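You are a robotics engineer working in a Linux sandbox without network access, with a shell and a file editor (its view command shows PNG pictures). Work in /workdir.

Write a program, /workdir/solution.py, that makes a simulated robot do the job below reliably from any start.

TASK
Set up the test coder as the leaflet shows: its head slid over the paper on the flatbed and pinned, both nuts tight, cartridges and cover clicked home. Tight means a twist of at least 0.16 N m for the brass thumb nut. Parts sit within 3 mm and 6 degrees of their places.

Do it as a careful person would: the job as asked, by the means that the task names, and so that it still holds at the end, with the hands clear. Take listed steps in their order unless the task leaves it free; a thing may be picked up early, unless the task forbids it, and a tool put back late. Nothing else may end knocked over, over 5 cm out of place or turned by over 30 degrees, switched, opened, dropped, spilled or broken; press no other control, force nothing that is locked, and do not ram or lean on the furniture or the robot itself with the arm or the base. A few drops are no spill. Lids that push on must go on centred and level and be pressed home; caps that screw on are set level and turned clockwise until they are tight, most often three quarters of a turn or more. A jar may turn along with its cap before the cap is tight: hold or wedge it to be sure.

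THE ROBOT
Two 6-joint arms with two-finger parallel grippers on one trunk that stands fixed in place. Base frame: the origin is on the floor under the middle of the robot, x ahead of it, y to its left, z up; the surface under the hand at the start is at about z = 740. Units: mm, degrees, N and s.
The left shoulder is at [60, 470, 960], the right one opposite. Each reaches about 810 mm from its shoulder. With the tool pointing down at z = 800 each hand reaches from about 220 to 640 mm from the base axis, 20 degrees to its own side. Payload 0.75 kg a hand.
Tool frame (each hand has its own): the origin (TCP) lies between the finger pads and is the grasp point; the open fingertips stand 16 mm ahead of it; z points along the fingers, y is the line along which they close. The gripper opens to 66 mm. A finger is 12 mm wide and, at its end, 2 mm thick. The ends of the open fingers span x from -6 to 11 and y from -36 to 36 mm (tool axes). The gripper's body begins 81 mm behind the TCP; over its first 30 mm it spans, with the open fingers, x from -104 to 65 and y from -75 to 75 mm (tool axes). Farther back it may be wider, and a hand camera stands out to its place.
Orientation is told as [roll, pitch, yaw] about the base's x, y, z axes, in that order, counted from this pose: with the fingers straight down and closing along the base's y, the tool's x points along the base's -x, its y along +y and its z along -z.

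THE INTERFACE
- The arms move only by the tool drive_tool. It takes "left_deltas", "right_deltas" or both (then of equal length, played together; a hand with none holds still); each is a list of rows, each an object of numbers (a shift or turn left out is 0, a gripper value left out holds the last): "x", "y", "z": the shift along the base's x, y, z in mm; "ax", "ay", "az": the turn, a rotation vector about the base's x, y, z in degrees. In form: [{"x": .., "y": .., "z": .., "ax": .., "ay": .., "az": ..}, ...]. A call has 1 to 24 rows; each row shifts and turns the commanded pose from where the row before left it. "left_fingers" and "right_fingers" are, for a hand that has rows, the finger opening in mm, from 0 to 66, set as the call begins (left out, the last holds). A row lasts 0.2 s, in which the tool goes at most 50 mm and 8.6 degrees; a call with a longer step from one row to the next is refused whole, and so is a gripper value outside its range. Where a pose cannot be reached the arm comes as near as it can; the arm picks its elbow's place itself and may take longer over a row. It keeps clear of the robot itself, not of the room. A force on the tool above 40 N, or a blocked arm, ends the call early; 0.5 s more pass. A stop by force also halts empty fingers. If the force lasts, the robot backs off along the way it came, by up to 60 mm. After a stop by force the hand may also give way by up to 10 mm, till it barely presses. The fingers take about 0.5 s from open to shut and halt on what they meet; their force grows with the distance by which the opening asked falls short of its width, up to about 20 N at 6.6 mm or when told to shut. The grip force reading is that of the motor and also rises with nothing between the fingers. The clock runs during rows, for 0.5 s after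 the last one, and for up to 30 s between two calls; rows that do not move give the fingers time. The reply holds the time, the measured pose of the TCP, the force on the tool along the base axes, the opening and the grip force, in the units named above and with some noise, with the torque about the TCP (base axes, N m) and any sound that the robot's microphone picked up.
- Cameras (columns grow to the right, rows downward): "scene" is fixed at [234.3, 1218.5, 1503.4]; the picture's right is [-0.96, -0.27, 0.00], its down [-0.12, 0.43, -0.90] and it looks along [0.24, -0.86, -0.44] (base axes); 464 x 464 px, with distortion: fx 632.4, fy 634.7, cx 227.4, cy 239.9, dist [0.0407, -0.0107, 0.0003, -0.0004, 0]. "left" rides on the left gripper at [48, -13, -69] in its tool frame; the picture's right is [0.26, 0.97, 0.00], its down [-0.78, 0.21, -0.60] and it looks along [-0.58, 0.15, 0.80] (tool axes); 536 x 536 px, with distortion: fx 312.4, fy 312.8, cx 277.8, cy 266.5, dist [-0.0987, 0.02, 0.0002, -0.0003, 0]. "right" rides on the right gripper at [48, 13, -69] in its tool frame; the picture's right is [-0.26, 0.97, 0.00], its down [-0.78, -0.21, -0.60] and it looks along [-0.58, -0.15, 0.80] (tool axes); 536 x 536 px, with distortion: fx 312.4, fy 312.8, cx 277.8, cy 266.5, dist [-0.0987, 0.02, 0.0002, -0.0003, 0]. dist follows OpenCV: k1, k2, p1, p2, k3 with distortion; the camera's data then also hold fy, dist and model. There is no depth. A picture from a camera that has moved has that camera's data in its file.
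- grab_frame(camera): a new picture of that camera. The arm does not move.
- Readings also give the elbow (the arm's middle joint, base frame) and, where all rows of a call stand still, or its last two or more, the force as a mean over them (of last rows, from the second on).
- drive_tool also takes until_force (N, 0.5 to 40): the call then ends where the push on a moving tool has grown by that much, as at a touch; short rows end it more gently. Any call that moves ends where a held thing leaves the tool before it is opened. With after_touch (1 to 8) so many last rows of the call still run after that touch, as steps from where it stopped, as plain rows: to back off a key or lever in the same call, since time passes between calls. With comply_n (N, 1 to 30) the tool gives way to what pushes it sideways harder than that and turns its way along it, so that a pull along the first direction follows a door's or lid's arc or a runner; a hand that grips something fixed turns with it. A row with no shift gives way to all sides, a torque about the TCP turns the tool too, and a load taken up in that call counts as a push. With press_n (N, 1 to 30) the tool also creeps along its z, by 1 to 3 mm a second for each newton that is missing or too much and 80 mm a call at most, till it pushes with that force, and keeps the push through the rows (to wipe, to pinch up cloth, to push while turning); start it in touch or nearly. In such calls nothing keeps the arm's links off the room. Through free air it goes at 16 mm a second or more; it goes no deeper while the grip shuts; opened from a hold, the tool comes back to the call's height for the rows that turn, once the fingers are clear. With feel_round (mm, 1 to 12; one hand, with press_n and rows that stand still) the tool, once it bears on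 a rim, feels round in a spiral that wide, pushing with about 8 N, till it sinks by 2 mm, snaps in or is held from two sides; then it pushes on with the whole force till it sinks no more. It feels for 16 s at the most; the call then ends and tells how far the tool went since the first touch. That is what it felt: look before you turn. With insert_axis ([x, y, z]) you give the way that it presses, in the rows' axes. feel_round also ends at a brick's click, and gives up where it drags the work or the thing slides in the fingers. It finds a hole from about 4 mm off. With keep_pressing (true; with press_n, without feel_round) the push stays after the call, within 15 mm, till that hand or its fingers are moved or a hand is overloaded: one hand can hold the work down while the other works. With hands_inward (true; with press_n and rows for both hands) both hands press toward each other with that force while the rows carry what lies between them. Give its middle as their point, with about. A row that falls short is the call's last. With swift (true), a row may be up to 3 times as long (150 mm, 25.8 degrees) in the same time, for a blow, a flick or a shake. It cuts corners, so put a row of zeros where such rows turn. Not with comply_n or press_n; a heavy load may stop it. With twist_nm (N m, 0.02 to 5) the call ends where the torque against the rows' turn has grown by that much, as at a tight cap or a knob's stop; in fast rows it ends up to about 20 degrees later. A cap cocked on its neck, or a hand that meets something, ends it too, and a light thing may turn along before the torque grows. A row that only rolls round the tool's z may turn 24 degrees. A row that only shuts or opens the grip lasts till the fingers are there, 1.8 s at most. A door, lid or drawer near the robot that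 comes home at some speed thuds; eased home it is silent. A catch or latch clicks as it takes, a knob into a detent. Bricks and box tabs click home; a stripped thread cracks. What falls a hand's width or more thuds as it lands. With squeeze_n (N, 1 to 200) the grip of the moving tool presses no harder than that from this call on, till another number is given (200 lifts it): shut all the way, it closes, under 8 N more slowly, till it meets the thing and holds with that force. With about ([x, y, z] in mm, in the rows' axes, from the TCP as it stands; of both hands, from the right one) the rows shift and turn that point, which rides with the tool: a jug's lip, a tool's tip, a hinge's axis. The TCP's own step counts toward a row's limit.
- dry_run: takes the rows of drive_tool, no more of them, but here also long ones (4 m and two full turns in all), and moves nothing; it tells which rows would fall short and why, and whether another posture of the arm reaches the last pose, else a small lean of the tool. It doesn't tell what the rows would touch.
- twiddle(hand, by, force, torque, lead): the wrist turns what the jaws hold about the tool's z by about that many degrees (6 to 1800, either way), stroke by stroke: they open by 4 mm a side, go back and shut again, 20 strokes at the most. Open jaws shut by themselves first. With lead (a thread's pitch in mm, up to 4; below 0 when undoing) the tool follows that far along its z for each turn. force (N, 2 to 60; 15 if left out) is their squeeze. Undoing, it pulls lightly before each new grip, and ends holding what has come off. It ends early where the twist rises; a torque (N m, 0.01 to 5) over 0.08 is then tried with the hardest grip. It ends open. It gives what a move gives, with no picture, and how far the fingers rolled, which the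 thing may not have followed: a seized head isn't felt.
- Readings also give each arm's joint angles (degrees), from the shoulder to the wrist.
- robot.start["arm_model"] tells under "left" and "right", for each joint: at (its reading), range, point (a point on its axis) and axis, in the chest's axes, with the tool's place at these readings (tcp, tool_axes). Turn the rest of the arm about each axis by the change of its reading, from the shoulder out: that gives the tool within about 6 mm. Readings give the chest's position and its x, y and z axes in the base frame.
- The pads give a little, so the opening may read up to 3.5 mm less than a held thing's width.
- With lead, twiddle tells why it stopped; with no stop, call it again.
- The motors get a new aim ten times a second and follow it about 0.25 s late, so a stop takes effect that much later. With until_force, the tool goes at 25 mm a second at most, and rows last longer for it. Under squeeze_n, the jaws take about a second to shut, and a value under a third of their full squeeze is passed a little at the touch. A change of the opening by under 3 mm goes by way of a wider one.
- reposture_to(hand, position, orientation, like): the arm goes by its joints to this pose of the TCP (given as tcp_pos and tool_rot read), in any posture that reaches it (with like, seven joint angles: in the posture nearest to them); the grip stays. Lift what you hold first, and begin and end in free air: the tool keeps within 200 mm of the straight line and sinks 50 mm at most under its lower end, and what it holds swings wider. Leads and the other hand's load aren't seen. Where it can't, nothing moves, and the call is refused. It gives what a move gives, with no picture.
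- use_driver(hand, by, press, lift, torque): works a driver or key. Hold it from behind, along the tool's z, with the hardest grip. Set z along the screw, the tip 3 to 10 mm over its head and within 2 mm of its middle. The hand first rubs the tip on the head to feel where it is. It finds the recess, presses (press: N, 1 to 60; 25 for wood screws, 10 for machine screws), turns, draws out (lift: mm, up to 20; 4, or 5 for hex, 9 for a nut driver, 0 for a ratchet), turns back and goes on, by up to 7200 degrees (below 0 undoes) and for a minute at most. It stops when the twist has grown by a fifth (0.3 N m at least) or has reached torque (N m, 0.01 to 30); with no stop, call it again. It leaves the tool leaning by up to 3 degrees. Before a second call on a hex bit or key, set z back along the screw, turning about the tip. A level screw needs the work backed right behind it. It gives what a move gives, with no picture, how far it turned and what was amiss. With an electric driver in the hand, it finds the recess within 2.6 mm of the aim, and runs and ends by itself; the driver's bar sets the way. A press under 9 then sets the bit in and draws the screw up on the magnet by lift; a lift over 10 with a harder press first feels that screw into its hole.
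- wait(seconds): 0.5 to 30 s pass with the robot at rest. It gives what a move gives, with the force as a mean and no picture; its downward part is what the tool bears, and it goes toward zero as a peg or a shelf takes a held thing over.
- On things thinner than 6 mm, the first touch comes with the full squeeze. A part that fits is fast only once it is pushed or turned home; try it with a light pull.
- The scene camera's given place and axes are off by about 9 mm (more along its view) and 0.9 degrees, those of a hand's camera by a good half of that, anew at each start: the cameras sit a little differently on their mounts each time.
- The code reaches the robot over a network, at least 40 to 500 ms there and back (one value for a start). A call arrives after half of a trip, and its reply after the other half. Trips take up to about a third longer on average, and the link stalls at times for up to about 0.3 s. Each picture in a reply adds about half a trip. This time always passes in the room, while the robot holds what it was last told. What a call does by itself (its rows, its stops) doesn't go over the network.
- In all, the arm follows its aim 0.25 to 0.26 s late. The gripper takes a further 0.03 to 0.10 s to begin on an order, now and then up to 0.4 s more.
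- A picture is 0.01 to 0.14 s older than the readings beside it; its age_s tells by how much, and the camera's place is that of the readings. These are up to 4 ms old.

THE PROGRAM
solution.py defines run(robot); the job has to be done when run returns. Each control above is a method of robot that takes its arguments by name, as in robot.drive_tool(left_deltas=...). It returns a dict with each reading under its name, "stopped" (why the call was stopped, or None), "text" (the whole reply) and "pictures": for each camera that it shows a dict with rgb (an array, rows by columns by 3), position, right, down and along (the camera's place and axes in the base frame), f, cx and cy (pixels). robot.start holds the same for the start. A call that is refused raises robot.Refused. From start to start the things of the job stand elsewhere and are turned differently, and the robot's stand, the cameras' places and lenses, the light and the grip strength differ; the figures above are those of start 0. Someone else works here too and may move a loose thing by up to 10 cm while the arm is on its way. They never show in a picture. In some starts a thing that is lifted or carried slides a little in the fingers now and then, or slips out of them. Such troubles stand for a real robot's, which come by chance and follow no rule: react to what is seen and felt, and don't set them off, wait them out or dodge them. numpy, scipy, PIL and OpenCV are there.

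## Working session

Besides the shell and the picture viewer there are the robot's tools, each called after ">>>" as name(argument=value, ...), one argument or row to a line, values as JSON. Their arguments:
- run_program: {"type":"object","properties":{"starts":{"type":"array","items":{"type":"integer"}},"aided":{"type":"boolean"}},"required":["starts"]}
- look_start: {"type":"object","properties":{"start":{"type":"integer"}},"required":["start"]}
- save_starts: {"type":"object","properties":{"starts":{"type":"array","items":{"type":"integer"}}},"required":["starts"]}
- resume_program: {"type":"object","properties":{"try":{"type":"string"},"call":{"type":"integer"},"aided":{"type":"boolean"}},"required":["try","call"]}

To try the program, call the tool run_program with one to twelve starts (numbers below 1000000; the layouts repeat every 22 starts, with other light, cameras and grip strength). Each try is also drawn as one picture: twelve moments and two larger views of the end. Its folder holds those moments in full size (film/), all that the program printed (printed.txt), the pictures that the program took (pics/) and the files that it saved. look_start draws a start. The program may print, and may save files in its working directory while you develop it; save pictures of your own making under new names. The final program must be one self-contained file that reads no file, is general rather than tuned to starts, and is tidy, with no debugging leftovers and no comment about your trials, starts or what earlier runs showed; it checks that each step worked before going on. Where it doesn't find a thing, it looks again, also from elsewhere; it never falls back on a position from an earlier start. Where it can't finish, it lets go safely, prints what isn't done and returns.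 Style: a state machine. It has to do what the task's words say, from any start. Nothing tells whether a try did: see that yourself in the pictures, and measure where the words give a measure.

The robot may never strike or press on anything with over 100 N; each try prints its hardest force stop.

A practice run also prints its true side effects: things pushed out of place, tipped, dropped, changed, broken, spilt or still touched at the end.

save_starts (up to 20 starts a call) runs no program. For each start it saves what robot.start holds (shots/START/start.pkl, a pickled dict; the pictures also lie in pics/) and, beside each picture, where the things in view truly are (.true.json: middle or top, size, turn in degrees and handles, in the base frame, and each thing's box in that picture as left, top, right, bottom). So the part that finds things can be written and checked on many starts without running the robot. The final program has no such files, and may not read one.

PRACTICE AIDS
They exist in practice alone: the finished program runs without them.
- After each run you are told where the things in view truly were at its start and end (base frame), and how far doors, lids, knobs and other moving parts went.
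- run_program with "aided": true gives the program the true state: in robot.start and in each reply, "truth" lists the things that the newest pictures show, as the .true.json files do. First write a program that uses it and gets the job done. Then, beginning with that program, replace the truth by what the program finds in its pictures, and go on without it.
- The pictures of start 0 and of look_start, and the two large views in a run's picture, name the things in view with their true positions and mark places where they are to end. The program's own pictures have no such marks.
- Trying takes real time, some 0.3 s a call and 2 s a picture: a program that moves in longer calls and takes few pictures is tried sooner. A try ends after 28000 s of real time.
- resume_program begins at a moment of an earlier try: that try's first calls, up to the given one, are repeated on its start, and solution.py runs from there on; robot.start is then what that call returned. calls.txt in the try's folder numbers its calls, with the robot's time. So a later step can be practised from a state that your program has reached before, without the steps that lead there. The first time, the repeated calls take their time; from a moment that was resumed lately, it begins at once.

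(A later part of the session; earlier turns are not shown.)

```bash
cd /workdir; cat src/p1_geometry.py src/p2_vision.py
```

```text
import itertools

import cv2
import numpy as np
from scipy.spatial import ConvexHull
from scipy.spatial.transform import Rotation

# ---------------------------------------------------------------------------------------------
# Geometry. Poses are 4 x 4 matrices; lengths are in mm and angles in degrees.
# ---------------------------------------------------------------------------------------------

EX, EY, EZ = np.eye(3)
RAD = np.pi / 180


def unit(v):
    v = np.asarray(v, float)
    return v / np.maximum(np.linalg.norm(v, axis=-1, keepdims=True), 1e-12)


def turn(vector):
    """Rotation matrix of a rotation vector."""
    return cv2.Rodrigues(np.asarray(vector, float) * RAD)[0]


def turn_of(R):
    """Rotation vector of a rotation matrix."""
    return Rotation.from_matrix(R[:3, :3]).as_rotvec(degrees=True)


def pose(p=(0, 0, 0), R=None):
    T = np.eye(4)
    T[:3, 3] = p
    if R is not None:
        T[:3, :3] = R
    return T


def spin(angle, axis=EZ):
    return pose(R=turn(angle * axis))


def inverse(T):
    return pose(-T[:3, :3].T @ T[:3, 3], T[:3, :3].T)


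def apply(T, X):
    return np.asarray(X, float) @ T[:3, :3].T + T[:3, 3]


def shifted(T, d):
    """The pose T moved by d along the outer axes."""
    return pose(T[:3, 3] + d, T[:3, :3])


def from_vector(v):
    return pose(v[:3], turn(v[3:]))


def to_vector(T):
    return np.r_[T[:3, 3], turn_of(T)]


def difference(A, B):
    """Shift and turn, along the outer axes, that take the pose B to the pose A."""
    return np.r_[A[:3, 3] - B[:3, 3], turn_of(A[:3, :3] @ B[:3, :3].T)]


def displaced(T, d):
    return pose(T[:3, 3] + d[:3], turn(d[3:]) @ T[:3, :3])


def angle_between(a, b):
    return np.arccos(np.clip(unit(a) @ unit(b), -1, 1)) / RAD


def turn_onto(a, b):
    """The least rotation that takes the direction a to the direction b."""
    return turn(unit(np.cross(a, b)) * angle_between(a, b))


def rectangle(x0, x1, y0, y1):
    return np.array([(x0, y0), (x1, y0), (x1, y1), (x0, y1)], float)


def circle(x, y, r, sides=32):
    a = np.arange(sides) * 2 * np.pi / sides
    return np.c_[x + r * np.cos(a), y + r * np.sin(a)]


class Shape:
    """Convex solids, with points along the edges that a camera may see of them.

    An edge point is a row of: place, tangent, the normals of the two faces that meet there, the
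    way out of the thing, a colour key (inside less outside; zero for any contrast), the weight as
    an outline and the weight as a crease.
    """

    PLACE, TANGENT, FACE_A, FACE_B, OUT, KEY = (slice(k, k + 3) for k in range(0, 18, 3))
    OUTLINE, CREASE = 18, 19

    def __init__(self, step=3.0):
        self.step = step
        self.edges = np.zeros((0, 20))
        self.solids = []
        self.corners = []

    def line(self, a, b, face_a, face_b, out, key, outline, crease, frame):
        a, b = np.asarray(a, float), np.asarray(b, float)
        count = max(1, int(np.linalg.norm(b - a) / self.step + 0.5))
        places = a + np.outer((np.arange(count) + 0.5) / count, b - a)
        ways = np.array([unit(b - a), face_a, face_b, unit(out)]) @ frame[:3, :3].T
        rest = np.r_[ways.ravel(), key, outline, crease]
        self.edges = np.vstack([self.edges, np.c_[apply(frame, places), np.tile(rest, (count, 1))]])

    def prism(self, outline, z0, z1, key=(0, 0, 0), weight=1.0, crease=0.6, foot=1.0, head=1.0,
              frame=np.eye(4)):
        """A solid over a convex counter-clockwise outline; one of many sides counts as round."""
        outline = np.asarray(outline, float)
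        ahead = np.roll(outline, -1, 0)
        normals = unit(np.c_[(ahead - outline)[:, ::-1] * (1, -1), np.zeros(len(outline))])
        is_round = len(outline) > 12
        for a, b, n, before in zip(outline, ahead, normals, np.roll(normals, 1, 0)):
            for z, cap, share in ((z0, -EZ, foot), (z1, EZ, head)):
                if weight * share:
                    self.line((*a, z), (*b, z), n, cap, n + cap, key, weight * share, crease * share, frame)
            if weight:
                self.line((*a, z0), (*a, z1), n, before, n + before, key, weight,
                          0 if is_round else crease, frame)
        keep = slice(None, None, max(1, len(outline) // 12) if is_round else 1)
        planes = np.c_[normals, -(normals[:, :2] * outline).sum(1)][keep]
        planes = np.vstack([planes, (0, 0, -1, z0), (0, 0, 1, -z1)])
        self.solids.append(planes @ inverse(frame))
        self.corners.append(apply(frame, [(*p, z) for p in outline[keep] for z in (z0, z1)]))
        return self

    def box(self, x0, x1, y0, y1, z0, z1, **style):
        return self.prism(rectangle(x0, x1, y0, y1), z0, z1, **style)

    def cylinder(self, x, y, r, z0, z1, **style):
        return self.prism(circle(x, y, r, 32 if r > 5 else 16), z0, z1, **style)

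    def hull(self, points):
        """A solid round these points, with no edges to look for."""
        points = np.asarray(points, float)
        self.solids.append(np.unique(ConvexHull(points).equations.round(5), axis=0))
        self.corners.append(points)
        return self

    def patch(self, outline, z, key=(0, 0, 0), weight=1.0, sides=None, frame=np.eye(4)):
        """A flat mark on a face whose normal is the frame's z."""
        for k, (a, b) in enumerate(zip(outline, np.roll(outline, -1, 0))):
            if sides is None or k in sides:
                out = (b[1] - a[1], a[0] - b[0], 0)
                self.line((*a, z), (*b, z), EZ, EZ, out, key, weight, weight, frame)
        return self

    def hole(self, x, y, r, z, weight=1.5, frame=np.eye(4)):
        return self.patch(circle(x, y, r, 16 if r < 6 else 28), z, DARK, weight, frame=frame)

    def at(self, T):
        moved = Shape(self.step)
        moved.edges = self.edges.copy()
        moved.edges[:, :15] = (self.edges[:, :15].reshape(-1, 3) @ T[:3, :3].T).reshape(-1, 15)
        moved.edges[:, self.PLACE] += T[:3, 3]
        back = inverse(T)
        moved.solids = [planes @ back for planes in self.solids]
        moved.corners = [apply(T, c) for c in self.corners]
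        return moved

    def __add__(self, other):
        both = Shape(self.step)
        both.edges = np.vstack([self.edges, other.edges])
        both.solids = self.solids + other.solids
        both.corners = self.corners + other.corners
        return both


DARK = (-0.58, -0.58, -0.58)
BRIGHT = (0.58, 0.58, 0.58)


def stacked(solids):
    return np.vstack(solids), np.cumsum([0] + [len(s) for s in solids[:-1]])


def hidden(eye, X, solids, skin=0.4):
    """Which of the points X a solid hides from the eye."""
    if not solids or not len(X):
        return np.zeros(len(X), bool)
    planes, starts = stacked(solids)
    planes = planes.astype(np.float32)
    near = (planes[:, :3] @ eye + planes[:, 3] + skin).astype(np.float32)[:, None]
    far = planes[:, :3] @ X.T.astype(np.float32) + (planes[:, 3:] + skin)
    with np.errstate(divide="ignore", invalid="ignore"):
        t = near / (near - far)
    enter = np.where(near > 0, np.where(far >= 0, 2, t), 0)
    leave = np.where((near <= 0) & (far > 0), t, 1)
    return (np.maximum.reduceat(enter, starts) < np.minimum.reduceat(leave, starts)).any(0)


def clearance(X, solids):
    """How far, at the least, each of the points X lies from the solids (below zero: inside)."""
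    if not solids:
        return np.full(len(X), 1e3)
    planes, starts = stacked(solids)
    return np.maximum.reduceat(planes[:, :3] @ X.T + planes[:, 3:], starts).min(0)
from p1_geometry import *  # local
# ---------------------------------------------------------------------------------------------
# Pictures, and fitting shapes to the edges in them.
# ---------------------------------------------------------------------------------------------


class View:
    """One picture of a hand camera. `pose` is the best estimate of where it was taken from."""

    def __init__(self, picture):
        self.rgb = np.ascontiguousarray(picture["rgb"][:, :, :3])
        self.size = np.array(self.rgb.shape[1::-1])
        self.focal = np.array([picture["f"], picture.get("fy", picture["f"])], float)
        self.centre = np.array([picture["cx"], picture["cy"]], float)
        self.dist = np.array(picture.get("dist", np.zeros(5)), float)
        axes = np.array([picture["right"], picture["down"], picture["along"]], float).T
        self.told = pose(picture["position"], Rotation.from_matrix(axes).as_matrix())
        self.pose = self.told
        self.tones = cv2.GaussianBlur(self.rgb.astype(np.float32), (0, 0), 0.7) + 25
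        self.blind = np.zeros(self.rgb.shape[:2], bool)

    @property
    def eye(self):
        return self.pose[:3, 3]

    def project(self, X):
        """Pixels of the points X; those far outside the field of view come to lie off the picture."""
        Y = (np.asarray(X, float) - self.eye) @ self.pose[:3, :3]
        depth = np.maximum(Y[..., 2], 1e-3)
        x, y = Y[..., 0] / depth, Y[..., 1] / depth
        r2 = np.minimum(x * x + y * y, 3.0)
        k1, k2, p1, p2, k3 = self.dist
        radial = 1 + r2 * (k1 + r2 * (k2 + r2 * k3))
        u = x * radial + 2 * p1 * x * y + p2 * (r2 + 2 * x * x)
        v = y * radial + p1 * (r2 + 2 * y * y) + 2 * p2 * x * y
        return np.clip(np.stack([u, v], -1) * self.focal + self.centre, -5000, 5000)

    def rays(self, pixels):
        K = np.array([[self.focal[0], 0, self.centre[0]], [0, self.focal[1], self.centre[1]], [0, 0, 1]])
        flat = cv2.undistortPoints(np.asarray(pixels, float).reshape(-1, 1, 2), K, self.dist)[:, 0]
        return unit(np.c_[flat, np.ones(len(flat))]) @ self.pose[:3, :3].T

    def on_level(self, pixels, z):
        """Where the rays through these pixels meet the level z."""
        rays = self.rays(pixels)
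        return self.eye + rays * ((z - self.eye[2]) / np.minimum(rays[:, 2], -1e-3))[:, None]

    def shows(self, pixels, border=3):
        inside = ((pixels > border) & (pixels < self.size - 1 - border)).all(-1)
        cell = np.clip(pixels + 0.5, 0, self.size - 1).astype(int)
        return inside & ~self.blind[cell[..., 1], cell[..., 0]]

    def outline_mask(self, shape):
        """The pixels that the shape covers."""
        mask = np.zeros(self.rgb.shape[:2], np.uint8)
        for corners in shape.corners:
            points = (corners[:, None] + corners).reshape(-1, 3) / 2
            points = points[(points - self.eye) @ self.pose[:3, 2] > 2]
            if len(points) > 2:
                hull = cv2.convexHull(np.round(self.project(points) * 8).astype(np.int32))
                cv2.fillConvexPoly(mask, hull, 1, shift=3)
        return mask.astype(bool)

    def sample(self, image, pixels):
        pixels = pixels.astype(np.float32)
        return cv2.remap(image, pixels[..., 0], pixels[..., 1], cv2.INTER_LINEAR,
                         borderMode=cv2.BORDER_REPLICATE)


class Trace:
    """The edge points of a placed shape that a view should show."""

    def __init__(self, view, shape, others=()):
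        edges = shape.edges
        to_eye = unit(view.eye - edges[:, Shape.PLACE])
        facing_a = (edges[:, Shape.FACE_A] * to_eye).sum(1)
        facing_b = (edges[:, Shape.FACE_B] * to_eye).sum(1)
        outline = (facing_a > 0) != (facing_b > 0)
        weight = np.where(outline, edges[:, Shape.OUTLINE], edges[:, Shape.CREASE])
        weight = weight * (outline | (np.minimum(facing_a, facing_b) > 0.1))
        pixels = view.project(edges[:, Shape.PLACE])
        index = np.flatnonzero((weight > 0) & view.shows(pixels))
        index = index[~hidden(view.eye, edges[index, Shape.PLACE], shape.solids + list(others))]
        edges, pixels = edges[index], pixels[index]
        places = edges[:, Shape.PLACE]
        along = view.project(places + 0.1 * edges[:, Shape.TANGENT]) - pixels
        across = unit(along)[:, ::-1] * (1, -1)
        outward = ((view.project(places + 0.1 * edges[:, Shape.OUT]) - pixels) * across).sum(1)
        is_patch = (edges[:, Shape.FACE_A] * edges[:, Shape.FACE_B]).sum(1) > 0.999
        self.view, self.index, self.places, self.pixels = view, index, places, pixels
        self.across = across * np.where(outward < 0, -1, 1)[:, None]
        self.outline = outline[index]
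        self.key = edges[:, Shape.KEY] * (self.outline | is_patch)[:, None]
        self.weight = weight[index] * np.minimum(1, np.linalg.norm(along, axis=1) * 10 * shape.step / 3)

    def contrast(self, reach):
        """Strength of the edge that each point stands for, at whole pixels across it."""
        offsets = np.arange(-reach - 1, reach + 2)
        line = self.pixels[:, None] + offsets[:, None] * self.across[:, None]
        side = self.across[:, None, ::-1] * (1.2, -1.2)
        tones = sum(self.view.sample(self.view.tones, line + k * side) for k in (-1, 0, 1)) / 3
        tones = np.log(tones) if reach > 5 else tones / tones.mean(1, keepdims=True)
        fall = (tones[:, :-2] - tones[:, 2:]) / 2
        keyed = np.maximum((fall * self.key[:, None]).sum(2), 0)
        strength = np.where(self.key.any(1)[:, None], keyed, np.linalg.norm(fall, axis=2))
        return strength * self.view.shows(line[:, 1:-1], 1)

    def search(self, reach, least=0.02):
        """For each point the offset of the likeliest edge within reach, and the trust in it."""
        strength = self.contrast(reach + 1)
        left, mid, right = strength[:, :-2], strength[:, 1:-1], strength[:, 2:]
        peak = (mid >= left) & (mid > right) & (mid > least)
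        offsets = np.arange(-reach, reach + 1)
        merit = peak * np.sqrt(np.minimum(mid, 0.3)) * np.exp(-0.5 * (offsets / (0.7 * reach)) ** 2)
        best = merit.argmax(1)
        rows = np.arange(len(best))
        a, b, c = left[rows, best], mid[rows, best], right[rows, best]
        fine = np.clip(0.5 * (a - c) / np.minimum(a - 2 * b + c, -1e-9), -0.5, 0.5)
        return offsets[best] + fine, peak[rows, best] * np.minimum(1, b / (3 * least))

    def slopes(self, frame):
        """How each point moves across its edge when the shape shifts or turns in this frame."""
        moves = np.stack([self.view.project(self.places + 0.05 * axis) - self.pixels
                          for axis in frame[:3, :3].T], 1) / 0.05
        by_shift = (moves * self.across[:, None]).sum(2)
        return np.c_[by_shift, np.cross(apply(inverse(frame), self.places), by_shift) * RAD]


class Fit:
    """A fitted pose, its covariance, the share of expected edges found and how many were expected."""

    def __init__(self, T, covariance, share, expected):
        self.pose, self.covariance, self.share, self.expected = T, covariance, share, expected


def fit_shape(views, shape, guess, spread, reaches=(8, 5, 3, 2), frame=None, others=(), prior=None):
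    """Moves the shape from the guess until its edges lie on those in the views.

    `spread` tells how far it may shift and turn, along the axes and about the origin of `frame`,
    from the pose `prior` (the guess, unless given). A list of shapes gives one for each view.
    """
    shapes = shape if isinstance(shape, list) else [shape] * len(views)
    prior = guess if prior is None else prior
    frame = prior if frame is None else frame
    stiffness = np.diag(1 / np.square(np.asarray(spread, float)))
    offset = to_vector(inverse(frame) @ guess @ inverse(prior) @ frame)
    T, normal, share, expected = guess, stiffness, 0.0, 0.0
    for reach in reaches:
        traces = [Trace(view, each.at(T), others) for view, each in zip(views, shapes)]
        traces = [t for t in traces if len(t.index)]
        if not traces:
            return Fit(T, np.linalg.inv(stiffness), 0.0, 0.0)
        found = [t.search(reach) for t in traces]
        gaps, trust = (np.concatenate(column) for column in zip(*found))
        weight = np.concatenate([t.weight for t in traces])
        J = np.vstack([t.slopes(pose(apply(frame, offset[:3]), frame[:3, :3])) for t in traces])
        step = np.zeros(6)
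        for width in np.geomspace(reach, max(0.6, reach / 4), 5):
            w = weight * trust / (1 + ((gaps - J @ step) / width) ** 2) ** 2 / (1.5 + reach / 4) ** 2
            normal = J.T @ (J * w[:, None]) + stiffness
            step = np.linalg.solve(normal, J.T @ (w * gaps) - stiffness @ offset)
        offset = to_vector(displaced(from_vector(offset), step))
        T = frame @ from_vector(offset) @ inverse(frame) @ prior
        expected = weight.sum()
        share = (weight * trust * np.exp(-0.5 * ((gaps - J @ step) / 1.2) ** 2)).sum() / max(expected, 1e-6)
    return Fit(T, np.linalg.inv(normal), share, expected)


def best_moves(trace, frame, moves, count, reach=40, blur=2.0):
    """Of many small moves of a shape (rows of shift and turn), those that meet the most edges."""
    keep = np.flatnonzero(trace.weight > 0.2)[::max(1, len(trace.index) // 400)]
    strength = np.minimum(trace.contrast(reach)[keep] / 0.08, 1).astype(np.float32)
    strength = cv2.GaussianBlur(strength, (int(4 * blur) | 1, 1), blur)
    strength = np.pad(strength - strength.mean(1, keepdims=True), ((0, 0), (1, 1)))
    cells = np.rint(moves.astype(np.float32) @ trace.slopes(frame)[keep].T.astype(np.float32))
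    cells = np.clip(cells + reach + 1, 0, 2 * reach + 2).astype(np.int32)
    merit = strength[np.arange(len(keep)), cells] @ trace.weight[keep]
    chosen = []
    for k in np.argsort(-merit)[:400]:
        if all(np.abs(cells[k] - cells[j]).mean() > 2 * blur for j in chosen):
            chosen.append(k)
            if len(chosen) == count:
                break
    return moves[chosen], merit[chosen]


def grid(*axes):
    return np.array(list(itertools.product(*axes)), float)
```

```bash
cd /workdir; cat src/p3_gripper.py src/p4_things.py src/p5_arm.py
```

```text
from p2_vision import *  # local
# ---------------------------------------------------------------------------------------------
# The gripper, in its tool frame.
# ---------------------------------------------------------------------------------------------

OPEN = 66.0
TIP = np.array([2.5, 0.0, 16.0])

# Sections through a finger: z, the span in x, and the span in y beyond half the opening.
FINGER_SECTIONS = ((16.0, -2.0, 7.5, 0.0, 2.0), (-5.0, -9.7, 13.0, 2.1, 12.0), (-32.0, -19.5, 18.5, 4.8, 23.0),
                   (-48.0, -25.5, 28.5, 6.0, 26.0), (-68.0, -26.0, 24.0, 6.0, 27.0))
# Boxes round the rest of the hand: the spans in x, y and z.
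HAND_BOXES = ((-24, 24, -75, 75, -125, -68), (30, 66, -28, 28, -96, -64), (-116, -24, -32, 32, -165, -95),
              (-34, 34, -34, 34, -235, -125))


def finger_solids(opening):
    fingers = Shape()
    for side in (1, -1):
        rings = [[(x, side * (opening / 2 + y), z) for x in (x0, x1) for y in (y0, y1)]
                 for z, x0, x1, y0, y1 in FINGER_SECTIONS]
        fingers.hull(rings[0] + rings[1] + rings[2]).hull(rings[2] + rings[3] + rings[4])
    return fingers


def finger_edges(opening):
    """The outline of the fingers as their own camera sees it."""
    fingers = Shape(1.5)
    for side in (1, -1):
        def at(x, y, z):
            return np.array([x, side * (opening / 2 + y), z + 0.6])

        for a, b, out, weight in ((at(-2.46, 0.17, 13.56), at(-21.97, 5.62, -40), (-1, -side / 2, 0), 1),
                                  (at(-0.91, 0.01, 15.25), at(5.1, 0.1, 15.45), (0, -side, 0.3), 2),
                                  (at(7.96, 2.45, 14.27), at(15.95, 19.6, -25), (1, 0, 1), 1)):
            facing = unit((48, 0, -69) - a)
            fingers.line(a, b, facing, facing, out, DARK, weight, weight, np.eye(4))
    return fingers


def find_mount(views, openings, nominal):
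    """The camera's pose in the tool frame, from where its pictures show the fingers."""
    for view in views:
        view.pose = nominal
    shapes = [finger_edges(opening) for opening in openings]
    shifts = grid(*[np.arange(-13, 13.1, 1.0)] * 3)
    merit = np.zeros(len(shifts))
    for view, shape in zip(views, shapes):
        trace = Trace(view, shape)
        grey = cv2.GaussianBlur(np.log(view.tones).mean(2), (0, 0), 2.5)
        rise = np.dstack([cv2.Sobel(grey, cv2.CV_32F, *order) / 8 for order in ((1, 0), (0, 1))])
        pixels = view.project(trace.places[::5] + shifts[:, None])
        strength = (view.sample(rise, pixels) * trace.across[::5]).sum(2)
        merit += np.clip(strength, -0.05, 0.05) @ trace.weight[::5]
    frame = pose(nominal[:3, 3])
    fit = fit_shape(views, shapes, pose(shifts[merit.argmax()]), (5, 5, 5, 0.4, 0.4, 0.4), (8, 6, 4, 3, 2, 2),
                    frame, prior=np.eye(4))
    return inverse(fit.pose) @ nominal, fit.share
from p3_gripper import *  # local
# ---------------------------------------------------------------------------------------------
# The coder. Its frame has the origin on the table, under the paper's middle line, with x away
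# from the robot. All planning is done in this frame.
# ---------------------------------------------------------------------------------------------

BED = 22.9
STUD_X, DOWEL_X, STUD_Y, STUD_TOP = -54.6, -22.6, 61.1, 47.0
FORK_X, FORK_TOP = -96.7, 44.6
RAIL_X, CARRIAGE_TOP = 114.8, 121.7
HOLDER_X, HOLDER_TOP, BAY_FLOOR, BAY_PITCH = 34.4, 68.6, 33.0, 24.05
RING_Y, RING_TOP = 57.15, 64.1
RACK_X, RACK_Y, RACK_TOP = 120.4, -250.2, 14.6
HEAD_PARKED = 145.3

ALONG_Y = pose(R=turn((90, 0, 0)))
FACING_ROBOT = pose(R=np.array([[0, 0, -1], [-1, 0, 0], [0, 1, 0]]))


def coder_frame():
    """The flatbed with its paper, studs, forks and rail, and the rack beside it."""
    s = Shape(4.0)
    s.box(-114.8, 132, -129, 229.6, 0, 22, weight=0.2, crease=0, head=0)
    s.patch(rectangle(-110.9, 94.1, 49.2, 222.3), BED, weight=0.6, sides=(1, 2, 3))
    s.patch(rectangle(-110.9, 94.1, -122.3, -49.2), BED, weight=0.6, sides=(0, 1, 3))
    s.patch(rectangle(-113.4, 130, -49.2, 49.2), BED, (0.7, 0.6, -0.3), sides=(0, 2))
    for k in range(5):
        x = -110.8 + 52.1 * k
        s.patch(rectangle(x, x + 46, -43.4, 43.4), BED, (-0.3, -0.1, 0.95), 1.2, None if k < 4 else (3,))
    for side in (1, -1):
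        s.cylinder(STUD_X, side * STUD_Y, 2.9, BED, STUD_TOP, weight=0.5, crease=0, head=0)
        s.cylinder(DOWEL_X, side * STUD_Y, 2.9, BED, 34, weight=0.5, crease=0, head=0)
        s.box(FORK_X - 10.9, FORK_X + 10.9, *sorted((side * 61.55, side * 65.05)), BED, 38.5, crease=0.3)
        for way in (1, -1):
            prong = np.array([(4.6, BED), (10.9, BED), (10.9, FORK_TOP), (7.2, FORK_TOP), (4.6, 40.9)])
            s.prism((prong * (way, 1) + (FORK_X, 0))[::way], *sorted((side * 53.27, side * 61.05)),
                    crease=0.3, frame=ALONG_Y)
            s.box(*sorted((61.5 + way * 5.3, 61.5 + way * 11.8)), *sorted((RACK_Y + side * 52, RACK_Y + side * 60)),
                  1, 22.6, weight=0.5, crease=0.3, foot=0)
    s.cylinder(152, 43, 22, -57, 57, weight=0, frame=ALONG_Y)
    s.box(100.4, 128.7, 216.8, 228.1, 22, 116.5, weight=0.6, crease=0.2, foot=0)
    s.box(100.4, 128.7, -127.6, -116.6, 22, 116.5, weight=0.6, crease=0.2, foot=0)
    s.box(104.6, 125, -120, 220, 79.3, 110.4).hole(RAIL_X, 0, 4.46, 110.4)
    s.box(101.3, 139.4, RACK_Y - 75, RACK_Y + 75, 0, RACK_TOP, foot=0)
    s.hole(RACK_X, RACK_Y + 40, 4.55, RACK_TOP).hole(RACK_X, RACK_Y - 40, 9.4, RACK_TOP)
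    s.patch(rectangle(39.4, 101.3, RACK_Y - 75, RACK_Y + 75), 1, DARK, 0.5, (0, 2, 3))
    return s


def coder_head():
    """The carriage with the cartridge holder and the ring, standing over the paper."""
    s = Shape(3.0)
    s.box(94.6, 134.8, -31.7, 31.7, 113, CARRIAGE_TOP, foot=0).hole(RAIL_X, 0, 4.46, CARRIAGE_TOP)
    s.box(94.6, 103.5, -31.7, 31.7, 44, 114, weight=0.6, crease=0.3, head=0)
    s.box(126, 134.8, -31.7, 31.7, 70, 114, weight=0)
    s.box(57, 96, -19.8, 19.8, 48, 63.8, weight=0.5, crease=0.3, foot=0)
    s.box(10.05, 58.75, -38.4, 38.4, BAY_FLOOR, HOLDER_TOP, foot=0.3)
    for y in (-BAY_PITCH, 0, BAY_PITCH):
        s.patch(rectangle(HOLDER_X - 20.55, HOLDER_X + 20.55, y - 10.47, y + 10.47), HOLDER_TOP, DARK)
        s.patch(rectangle(y - 10.75, y + 10.75, 52, 67.3), -10.05, BRIGHT, 0.6, (1, 2, 3), FACING_ROBOT)
    s.cylinder(HOLDER_X, RING_Y, 14.55, 51.4, RING_TOP, weight=0.6, crease=0.4, foot=0.3)
    return s.hole(HOLDER_X, RING_Y, 9.36, RING_TOP, 0.8)
from p4_things import *  # local
# ---------------------------------------------------------------------------------------------
# The arms: kinematics, calibration against the coder, and moves that allow for joint friction.
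# Joint vectors hold the six joints that move, as the motors read them.
# ---------------------------------------------------------------------------------------------

LINKS = np.array([305.9, 300.05, 199.8])
ELBOW_BEND = 11.22
JOINT_LOW = np.array([-170, -95, 22, -150, 14, -171])
JOINT_HIGH = np.array([170, 66, 165, 150, 122, 171])
PLAY = np.array([0.14, 0.8, 0.35, 0.14, 0.16, 0.17])
GIVE = np.array([0.15, 0.15, 0.14, 0.6, 0.6, 0.6])
MOUNTS = {"left": from_vector((47.75, -12.64, -68.6, -31.13, -23.98, 72.45)),
          "right": from_vector((47.8, 12.7, -69.86, -25.66, -33.36, 100.8))}
FINGERS_DOWN = np.diag([-1.0, 1.0, -1.0])
ROW_SHIFT, ROW_TURN, ROWS_A_CALL = 48.0, 8.3, 24


def about(axis, angle):
    """Rotation matrices about the y axis (1) or the z axis (2), for an array of angles."""
    c, s = np.cos(angle * RAD), np.sin(angle * RAD)
    R = np.zeros(np.shape(angle) + (3, 3))
    i, j = (axis + 1) % 3, (axis + 2) % 3
    R[..., axis, axis], R[..., i, i], R[..., j, j], R[..., i, j], R[..., j, i] = 1, c, c, -s, s
    return R


class Chain:
    """An arm's links at the joint vectors q, in the robot's base frame."""

    def __init__(self, q, side, links=LINKS):
        q = np.moveaxis(np.asarray(q, float), -1, 0)
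        plane = about(2, side * q[0])
        forearm = plane @ about(1, q[1] + q[2])
        rolled = forearm @ about(2, side * q[3])
        R = rolled @ about(1, q[4]) @ about(2, side * q[5])
        self.shoulder = np.array([60, -470 * side, 960.0]) + 0 * R[..., 0]
        self.elbow = self.shoulder + links[0] * (plane @ about(1, q[1] + ELBOW_BEND))[..., 2]
        self.wrist = self.elbow + links[1] * forearm[..., 2]
        self.tool = np.zeros(R.shape[:-2] + (4, 4))
        self.tool[..., :3, :3], self.tool[..., :3, 3], self.tool[..., 3, 3] = R, self.wrist + links[2] * R[..., 2], 1
        self.axes = np.stack([side * plane[..., 2], plane[..., 1], plane[..., 1], side * forearm[..., 2],
                              rolled[..., 1], side * R[..., 2]], -2)
        self.pivots = np.stack([self.shoulder, self.shoulder, self.elbow] + [self.wrist] * 3, -2)

    def torques(self, force, place):
        """The torque (N m) at each joint of a force on the hand."""
        return (np.cross(place[..., None, :] - self.pivots, force) * self.axes).sum(-1) / 1000

    def sag(self):
        """How far the arm's weight takes each joint from its aim."""
        weight = -7.85 * EZ
        upper = self.torques(weight, 0.32 * self.shoulder + 0.68 * self.elbow) * (1, 1, 0, 0, 0, 0)
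        lower = self.torques(weight, 0.45 * self.elbow + 0.55 * self.wrist) * (1, 1, 1, 0, 0, 0)
        hand = self.torques(weight, (self.tool @ (-8, 0, -125, 1))[..., :3])
        return GIVE * (upper + lower + hand)


def solve(T, side, links=LINKS):
    """Joint vectors for tool poses in the robot's base frame; not a number where out of reach."""
    R = T[..., :3, :3]
    x, y, z = np.moveaxis(T[..., :3, 3] - links[2] * R[..., 2] - (60, -470 * side, 960), -1, 0)
    heading, rise, span = np.arctan2(y, x) / RAD, np.arctan2(np.hypot(x, y), z) / RAD, np.sqrt(x * x + y * y + z * z)
    with np.errstate(invalid="ignore"):
        upper = rise - np.arccos((links[0] ** 2 + span ** 2 - links[1] ** 2) / (2 * links[0] * span)) / RAD
        lower = rise + np.arccos((links[1] ** 2 + span ** 2 - links[0] ** 2) / (2 * links[1] * span)) / RAD
    W = np.swapaxes(about(2, heading) @ about(1, lower), -1, -2) @ R
    return np.stack([side * heading, upper - ELBOW_BEND, lower - upper + ELBOW_BEND,
                     side * np.arctan2(W[..., 1, 2], W[..., 0, 2]) / RAD,
                     np.arccos(np.clip(W[..., 2, 2], -1, 1)) / RAD,
                     side * np.arctan2(W[..., 2, 1], -W[..., 2, 0]) / RAD], -1)


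def differences(A, B):
    """Like `difference`, for rows of poses."""
    turns = Rotation.from_matrix(A[:, :3, :3] @ np.swapaxes(B[:, :3, :3], 1, 2)).as_rotvec(degrees=True)
    return np.c_[A[:, :3, 3] - B[:, :3, 3], turns]


def between(A, B, shares):
    """Poses on the straight way from A to B."""
    step = difference(B, A)
    return np.array([displaced(A, share * step) for share in shares])


def eased(rows):
    """Shares of the way at the end of each row, for a move that starts and stops gently."""
    speeds = np.minimum(1, np.minimum(np.arange(1, rows + 1) / 1.5, np.arange(rows, 0, -1) / 2.5))
    return np.cumsum(speeds) / speeds.sum()


class Calibration:
    """Where the tool truly is, in the coder's frame, at given joint readings.

    It is learnt from sightings: camera poses found by fitting the coder's shape to pictures. The
    unknowns are the base's pose, the joints' offsets, the links' lengths and the camera's mount.
    """

    SPREAD = np.r_[30, 30, 4, 0.35, 0.35, 2, 1.2, 0.6, 0.7, 2.5, 2, 2, 1.2, 1.2, 1.0, 0.6, 0.4, 0.6, 0.2, 0.2, 0.2]
    READING_NOISE = np.diag(np.square([0.4, 0.4, 0.4, 0.08, 0.08, 0.08]))

    def __init__(self, side, mount):
        self.side, self.rough_mount, self.rough_base = side, mount, np.eye(4)
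        self.values = np.zeros(21)
        self.sightings = []
        self.adopt(self.values)

    def adopt(self, values):
        self.base = displaced(self.rough_base, values[:6])
        self.offsets, self.links = values[6:12], LINKS + values[12:15]
        self.mount = displaced(self.rough_mount, values[15:])

    def place_base(self, base):
        self.rough_base = base
        self.adopt(self.values)

    def chain(self, q):
        return Chain(q + self.offsets, self.side, self.links)

    def tool(self, q):
        return self.base @ self.chain(q).tool

    def joints(self, T):
        return solve(inverse(self.base) @ T, self.side, self.links) - self.offsets

    def learn(self, q, camera, covariance):
        self.sightings.append((q, camera, np.linalg.cholesky(np.linalg.inv(4 * covariance + self.READING_NOISE)).T))
        q, cameras, whiten = (np.array(column) for column in zip(*self.sightings[-80:]))

        def misfit(values):
            self.adopt(values)
            return np.einsum("nij,nj->ni", whiten, differences(self.tool(q) @ self.mount, cameras))

        for _ in range(2):
            now = misfit(self.values)
            J = np.stack([(misfit(self.values + 0.01 * e) - now) / 0.01 for e in np.eye(21)], -1).reshape(-1, 21)
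            w = np.repeat(1 / (1 + (now ** 2).sum(1) / 50) ** 0.5 if len(q) > 3 else np.ones(len(q)), 6)
            normal = J.T @ (J * w[:, None]) + np.diag(self.SPREAD ** -2)
            self.values = self.values - np.linalg.solve(normal, J.T @ (w * now.ravel()) + self.values / self.SPREAD ** 2)
        self.adopt(self.values)


class Arm:
    """Drives one arm. Poses given to it are true tool poses in the coder's frame.

    A joint only moves once its aim leads it by its play. So every move first takes up the play in
    the direction of travel; the aim's estimate and the play are tracked from the readings.
    """

    def __init__(self, robot, name):
        self.robot, self.name, self.side = robot, name, 1 if name == "right" else -1
        self.calibration = Calibration(self.side, MOUNTS[name])
        self.trim = np.zeros(6)
        self.play = PLAY.copy()
        self.doubt = np.array([np.diag([0, (0.25 * play) ** 2]) for play in PLAY])
        self.take(robot.start)
        self.forget_aim()

    def take(self, reply):
        R = Rotation.from_euler("xyz", reply[self.name + "_tool_rot"], degrees=True).as_matrix()
        by_motors = np.delete(np.array(reply[self.name + "_joint angles"], float), 2)
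        by_pose = solve(pose(reply[self.name + "_tcp_pos"], R @ FINGERS_DOWN), self.side)
        self.q = by_pose if np.abs(by_pose - by_motors).max() < 0.5 else by_motors
        self.force = np.array(reply[self.name + "_contact_force"], float)
        self.opening = float(reply[self.name + "_gripper_width"])
        self.reply = reply

    def forget_aim(self):
        self.aim = Chain(self.q - Chain(self.q, self.side).sag(), self.side).tool
        self.doubt[:, 0, :] = self.doubt[:, :, 0] = 0
        self.doubt[:, 0, 0] = (2 * PLAY + 0.3) ** 2

    @property
    def tool(self):
        return displaced(self.calibration.tool(self.q), self.trim)

    def joints(self, T):
        return self.calibration.joints(displaced(T, -self.trim))

    def slack(self):
        """How far each joint's aim leads it."""
        return np.nan_to_num(solve(self.aim, self.side) - self.q + Chain(self.q, self.side).sag())

    def send(self, aims, fingers=None, **options):
        """Plays the aims as rows. Tells whether all of them were played."""
        rows = []
        for aim in aims:
            step = difference(aim, self.aim)
            parts = int(max(np.linalg.norm(step[:3]) / ROW_SHIFT, np.linalg.norm(step[3:]) / ROW_TURN)) + 1
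            rows += [dict(zip(("x", "y", "z", "ax", "ay", "az"), np.round(step / parts, 4).tolist()))] * parts
            self.aim = aim
        if fingers is not None:
            options[self.name + "_fingers"] = float(np.clip(fingers, 0, OPEN))
        for first in range(0, len(rows), ROWS_A_CALL):
            self.take(self.robot.drive_tool(**{self.name + "_deltas": rows[first:first + ROWS_A_CALL]}, **options))
            if self.reply["stopped"]:
                self.forget_aim()
                return False
        return True

    def aims_along(self, path, pushes=None):
        """Aims that take the joints along the path, and the way each joint last goes."""
        path = np.vstack([self.q, path])
        ways, slacks = np.zeros(6), [np.clip(self.slack(), -self.play, self.play)]
        last = path[0].copy()
        for k in range(1, len(path)):
            moving = np.abs(path[min(k + 1, len(path) - 1)] - last) > 0.025
            ways[moving] = np.sign(path[min(k + 1, len(path) - 1)] - last)[moving]
            last[moving] = path[k, moving]
            slacks.append(np.where(ways == 0, slacks[0], ways * self.play))
        chain = Chain(path, self.side)
        aims = path - chain.sag() + np.array([slacks[1]] + slacks[1:])
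        if pushes is not None:
            forces = np.vstack([np.zeros(3), pushes]) @ self.calibration.base[:3, :3]
            aims += GIVE * chain.torques(forces[:, None], chain.tool[:, :3, 3])
        aims[:, 2] = np.maximum(aims[:, 2], ELBOW_BEND + 3)
        return list(Chain(aims, self.side).tool), ways

    def follow(self, path, free=True, rest=0, pushes=None, fingers=None):
        """Goes along a path of joint vectors; in free air the arm learns about its friction."""
        before = self.q
        aims, ways = self.aims_along(path, pushes)
        if not self.send(aims + aims[-1:] * rest, fingers):
            return False
        if free:
            self.learn_friction(ways, np.abs(self.q - before).sum(), 0.05 if rest else 0.15)
        return True

    def learn_friction(self, ways, travel, noise):
        slack, drift = self.slack(), np.zeros(6)
        for j, (way, doubt) in enumerate(zip(ways, self.doubt)):
            doubt += np.diag([min(0.3, 0.02 + 0.006 * travel) ** 2, (PLAY[j] * min(0.1, 0.01 + 0.002 * travel)) ** 2])
            if way:
                h = np.array([1, way])
                gain = doubt @ h / (h @ doubt @ h + noise ** 2)
                drift[j], more = gain * (slack[j] - way * self.play[j])
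                self.play[j] = np.clip(self.play[j] + more, 0.3 * PLAY[j], 2 * PLAY[j])
                doubt -= np.outer(gain, h @ doubt)
            else:
                drift[j] = slack[j] - np.clip(slack[j], -self.play[j], self.play[j])
        aim = self.q - Chain(self.q, self.side).sag() + slack - drift
        self.aim = Chain(aim, self.side).tool

    def swing(self, goal, speed=1.0, rest=0, fingers=None):
        """Goes to a joint vector, all joints in step."""
        tools = Chain(np.linspace(self.q, goal, 13), self.side).tool
        steps = differences(tools[1:], tools[:-1])
        longest = max(np.linalg.norm(steps[:, :3], axis=1).max() / ROW_SHIFT,
                      np.linalg.norm(steps[:, 3:], axis=1).max() / ROW_TURN)
        shares = eased(int(12 * longest / speed + 2.5))
        return self.follow(self.q + np.outer(shares, goal - self.q), rest=rest, fingers=fingers)

    def line_to(self, goal, step):
        """Joint vectors on the straight way to a pose, about `step` mm apart."""
        start, way = self.tool, difference(goal, self.tool)
        rows = int(max(np.linalg.norm(way[:3]) / step, np.linalg.norm(way[3:]) / 5) + 1.5)
        path = np.array([self.joints(T) for T in between(start, goal, eased(rows))])
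        return path[np.isfinite(path).all(1)]

    def glide(self, goal, step=12.0, free=True, rest=1, fingers=None):
        """Goes straight to a pose."""
        path = self.line_to(goal, step)
        return len(path) > 0 and self.follow(path, free, rest, fingers=fingers)

    def miss(self, goal, point=TIP):
        """How far a point that rides with the tool lies from where it would at the goal."""
        return apply(self.tool, point) - apply(goal, point)

    def settle(self, goal, tolerance=0.5, point=TIP, tries=4):
        """Corrects until the point lies within the tolerance of where it would at the goal."""
        for _ in range(tries):
            if np.linalg.norm(self.miss(goal, point) * (1, 1, 0.5)) < tolerance or not self.glide(goal, 4.0):
                break
        return np.linalg.norm(self.miss(goal, point) * (1, 1, 0.5)) < 2 * tolerance

    def set_fingers(self, opening, **options):
        self.send([self.aim] * 2, opening, **options)
```

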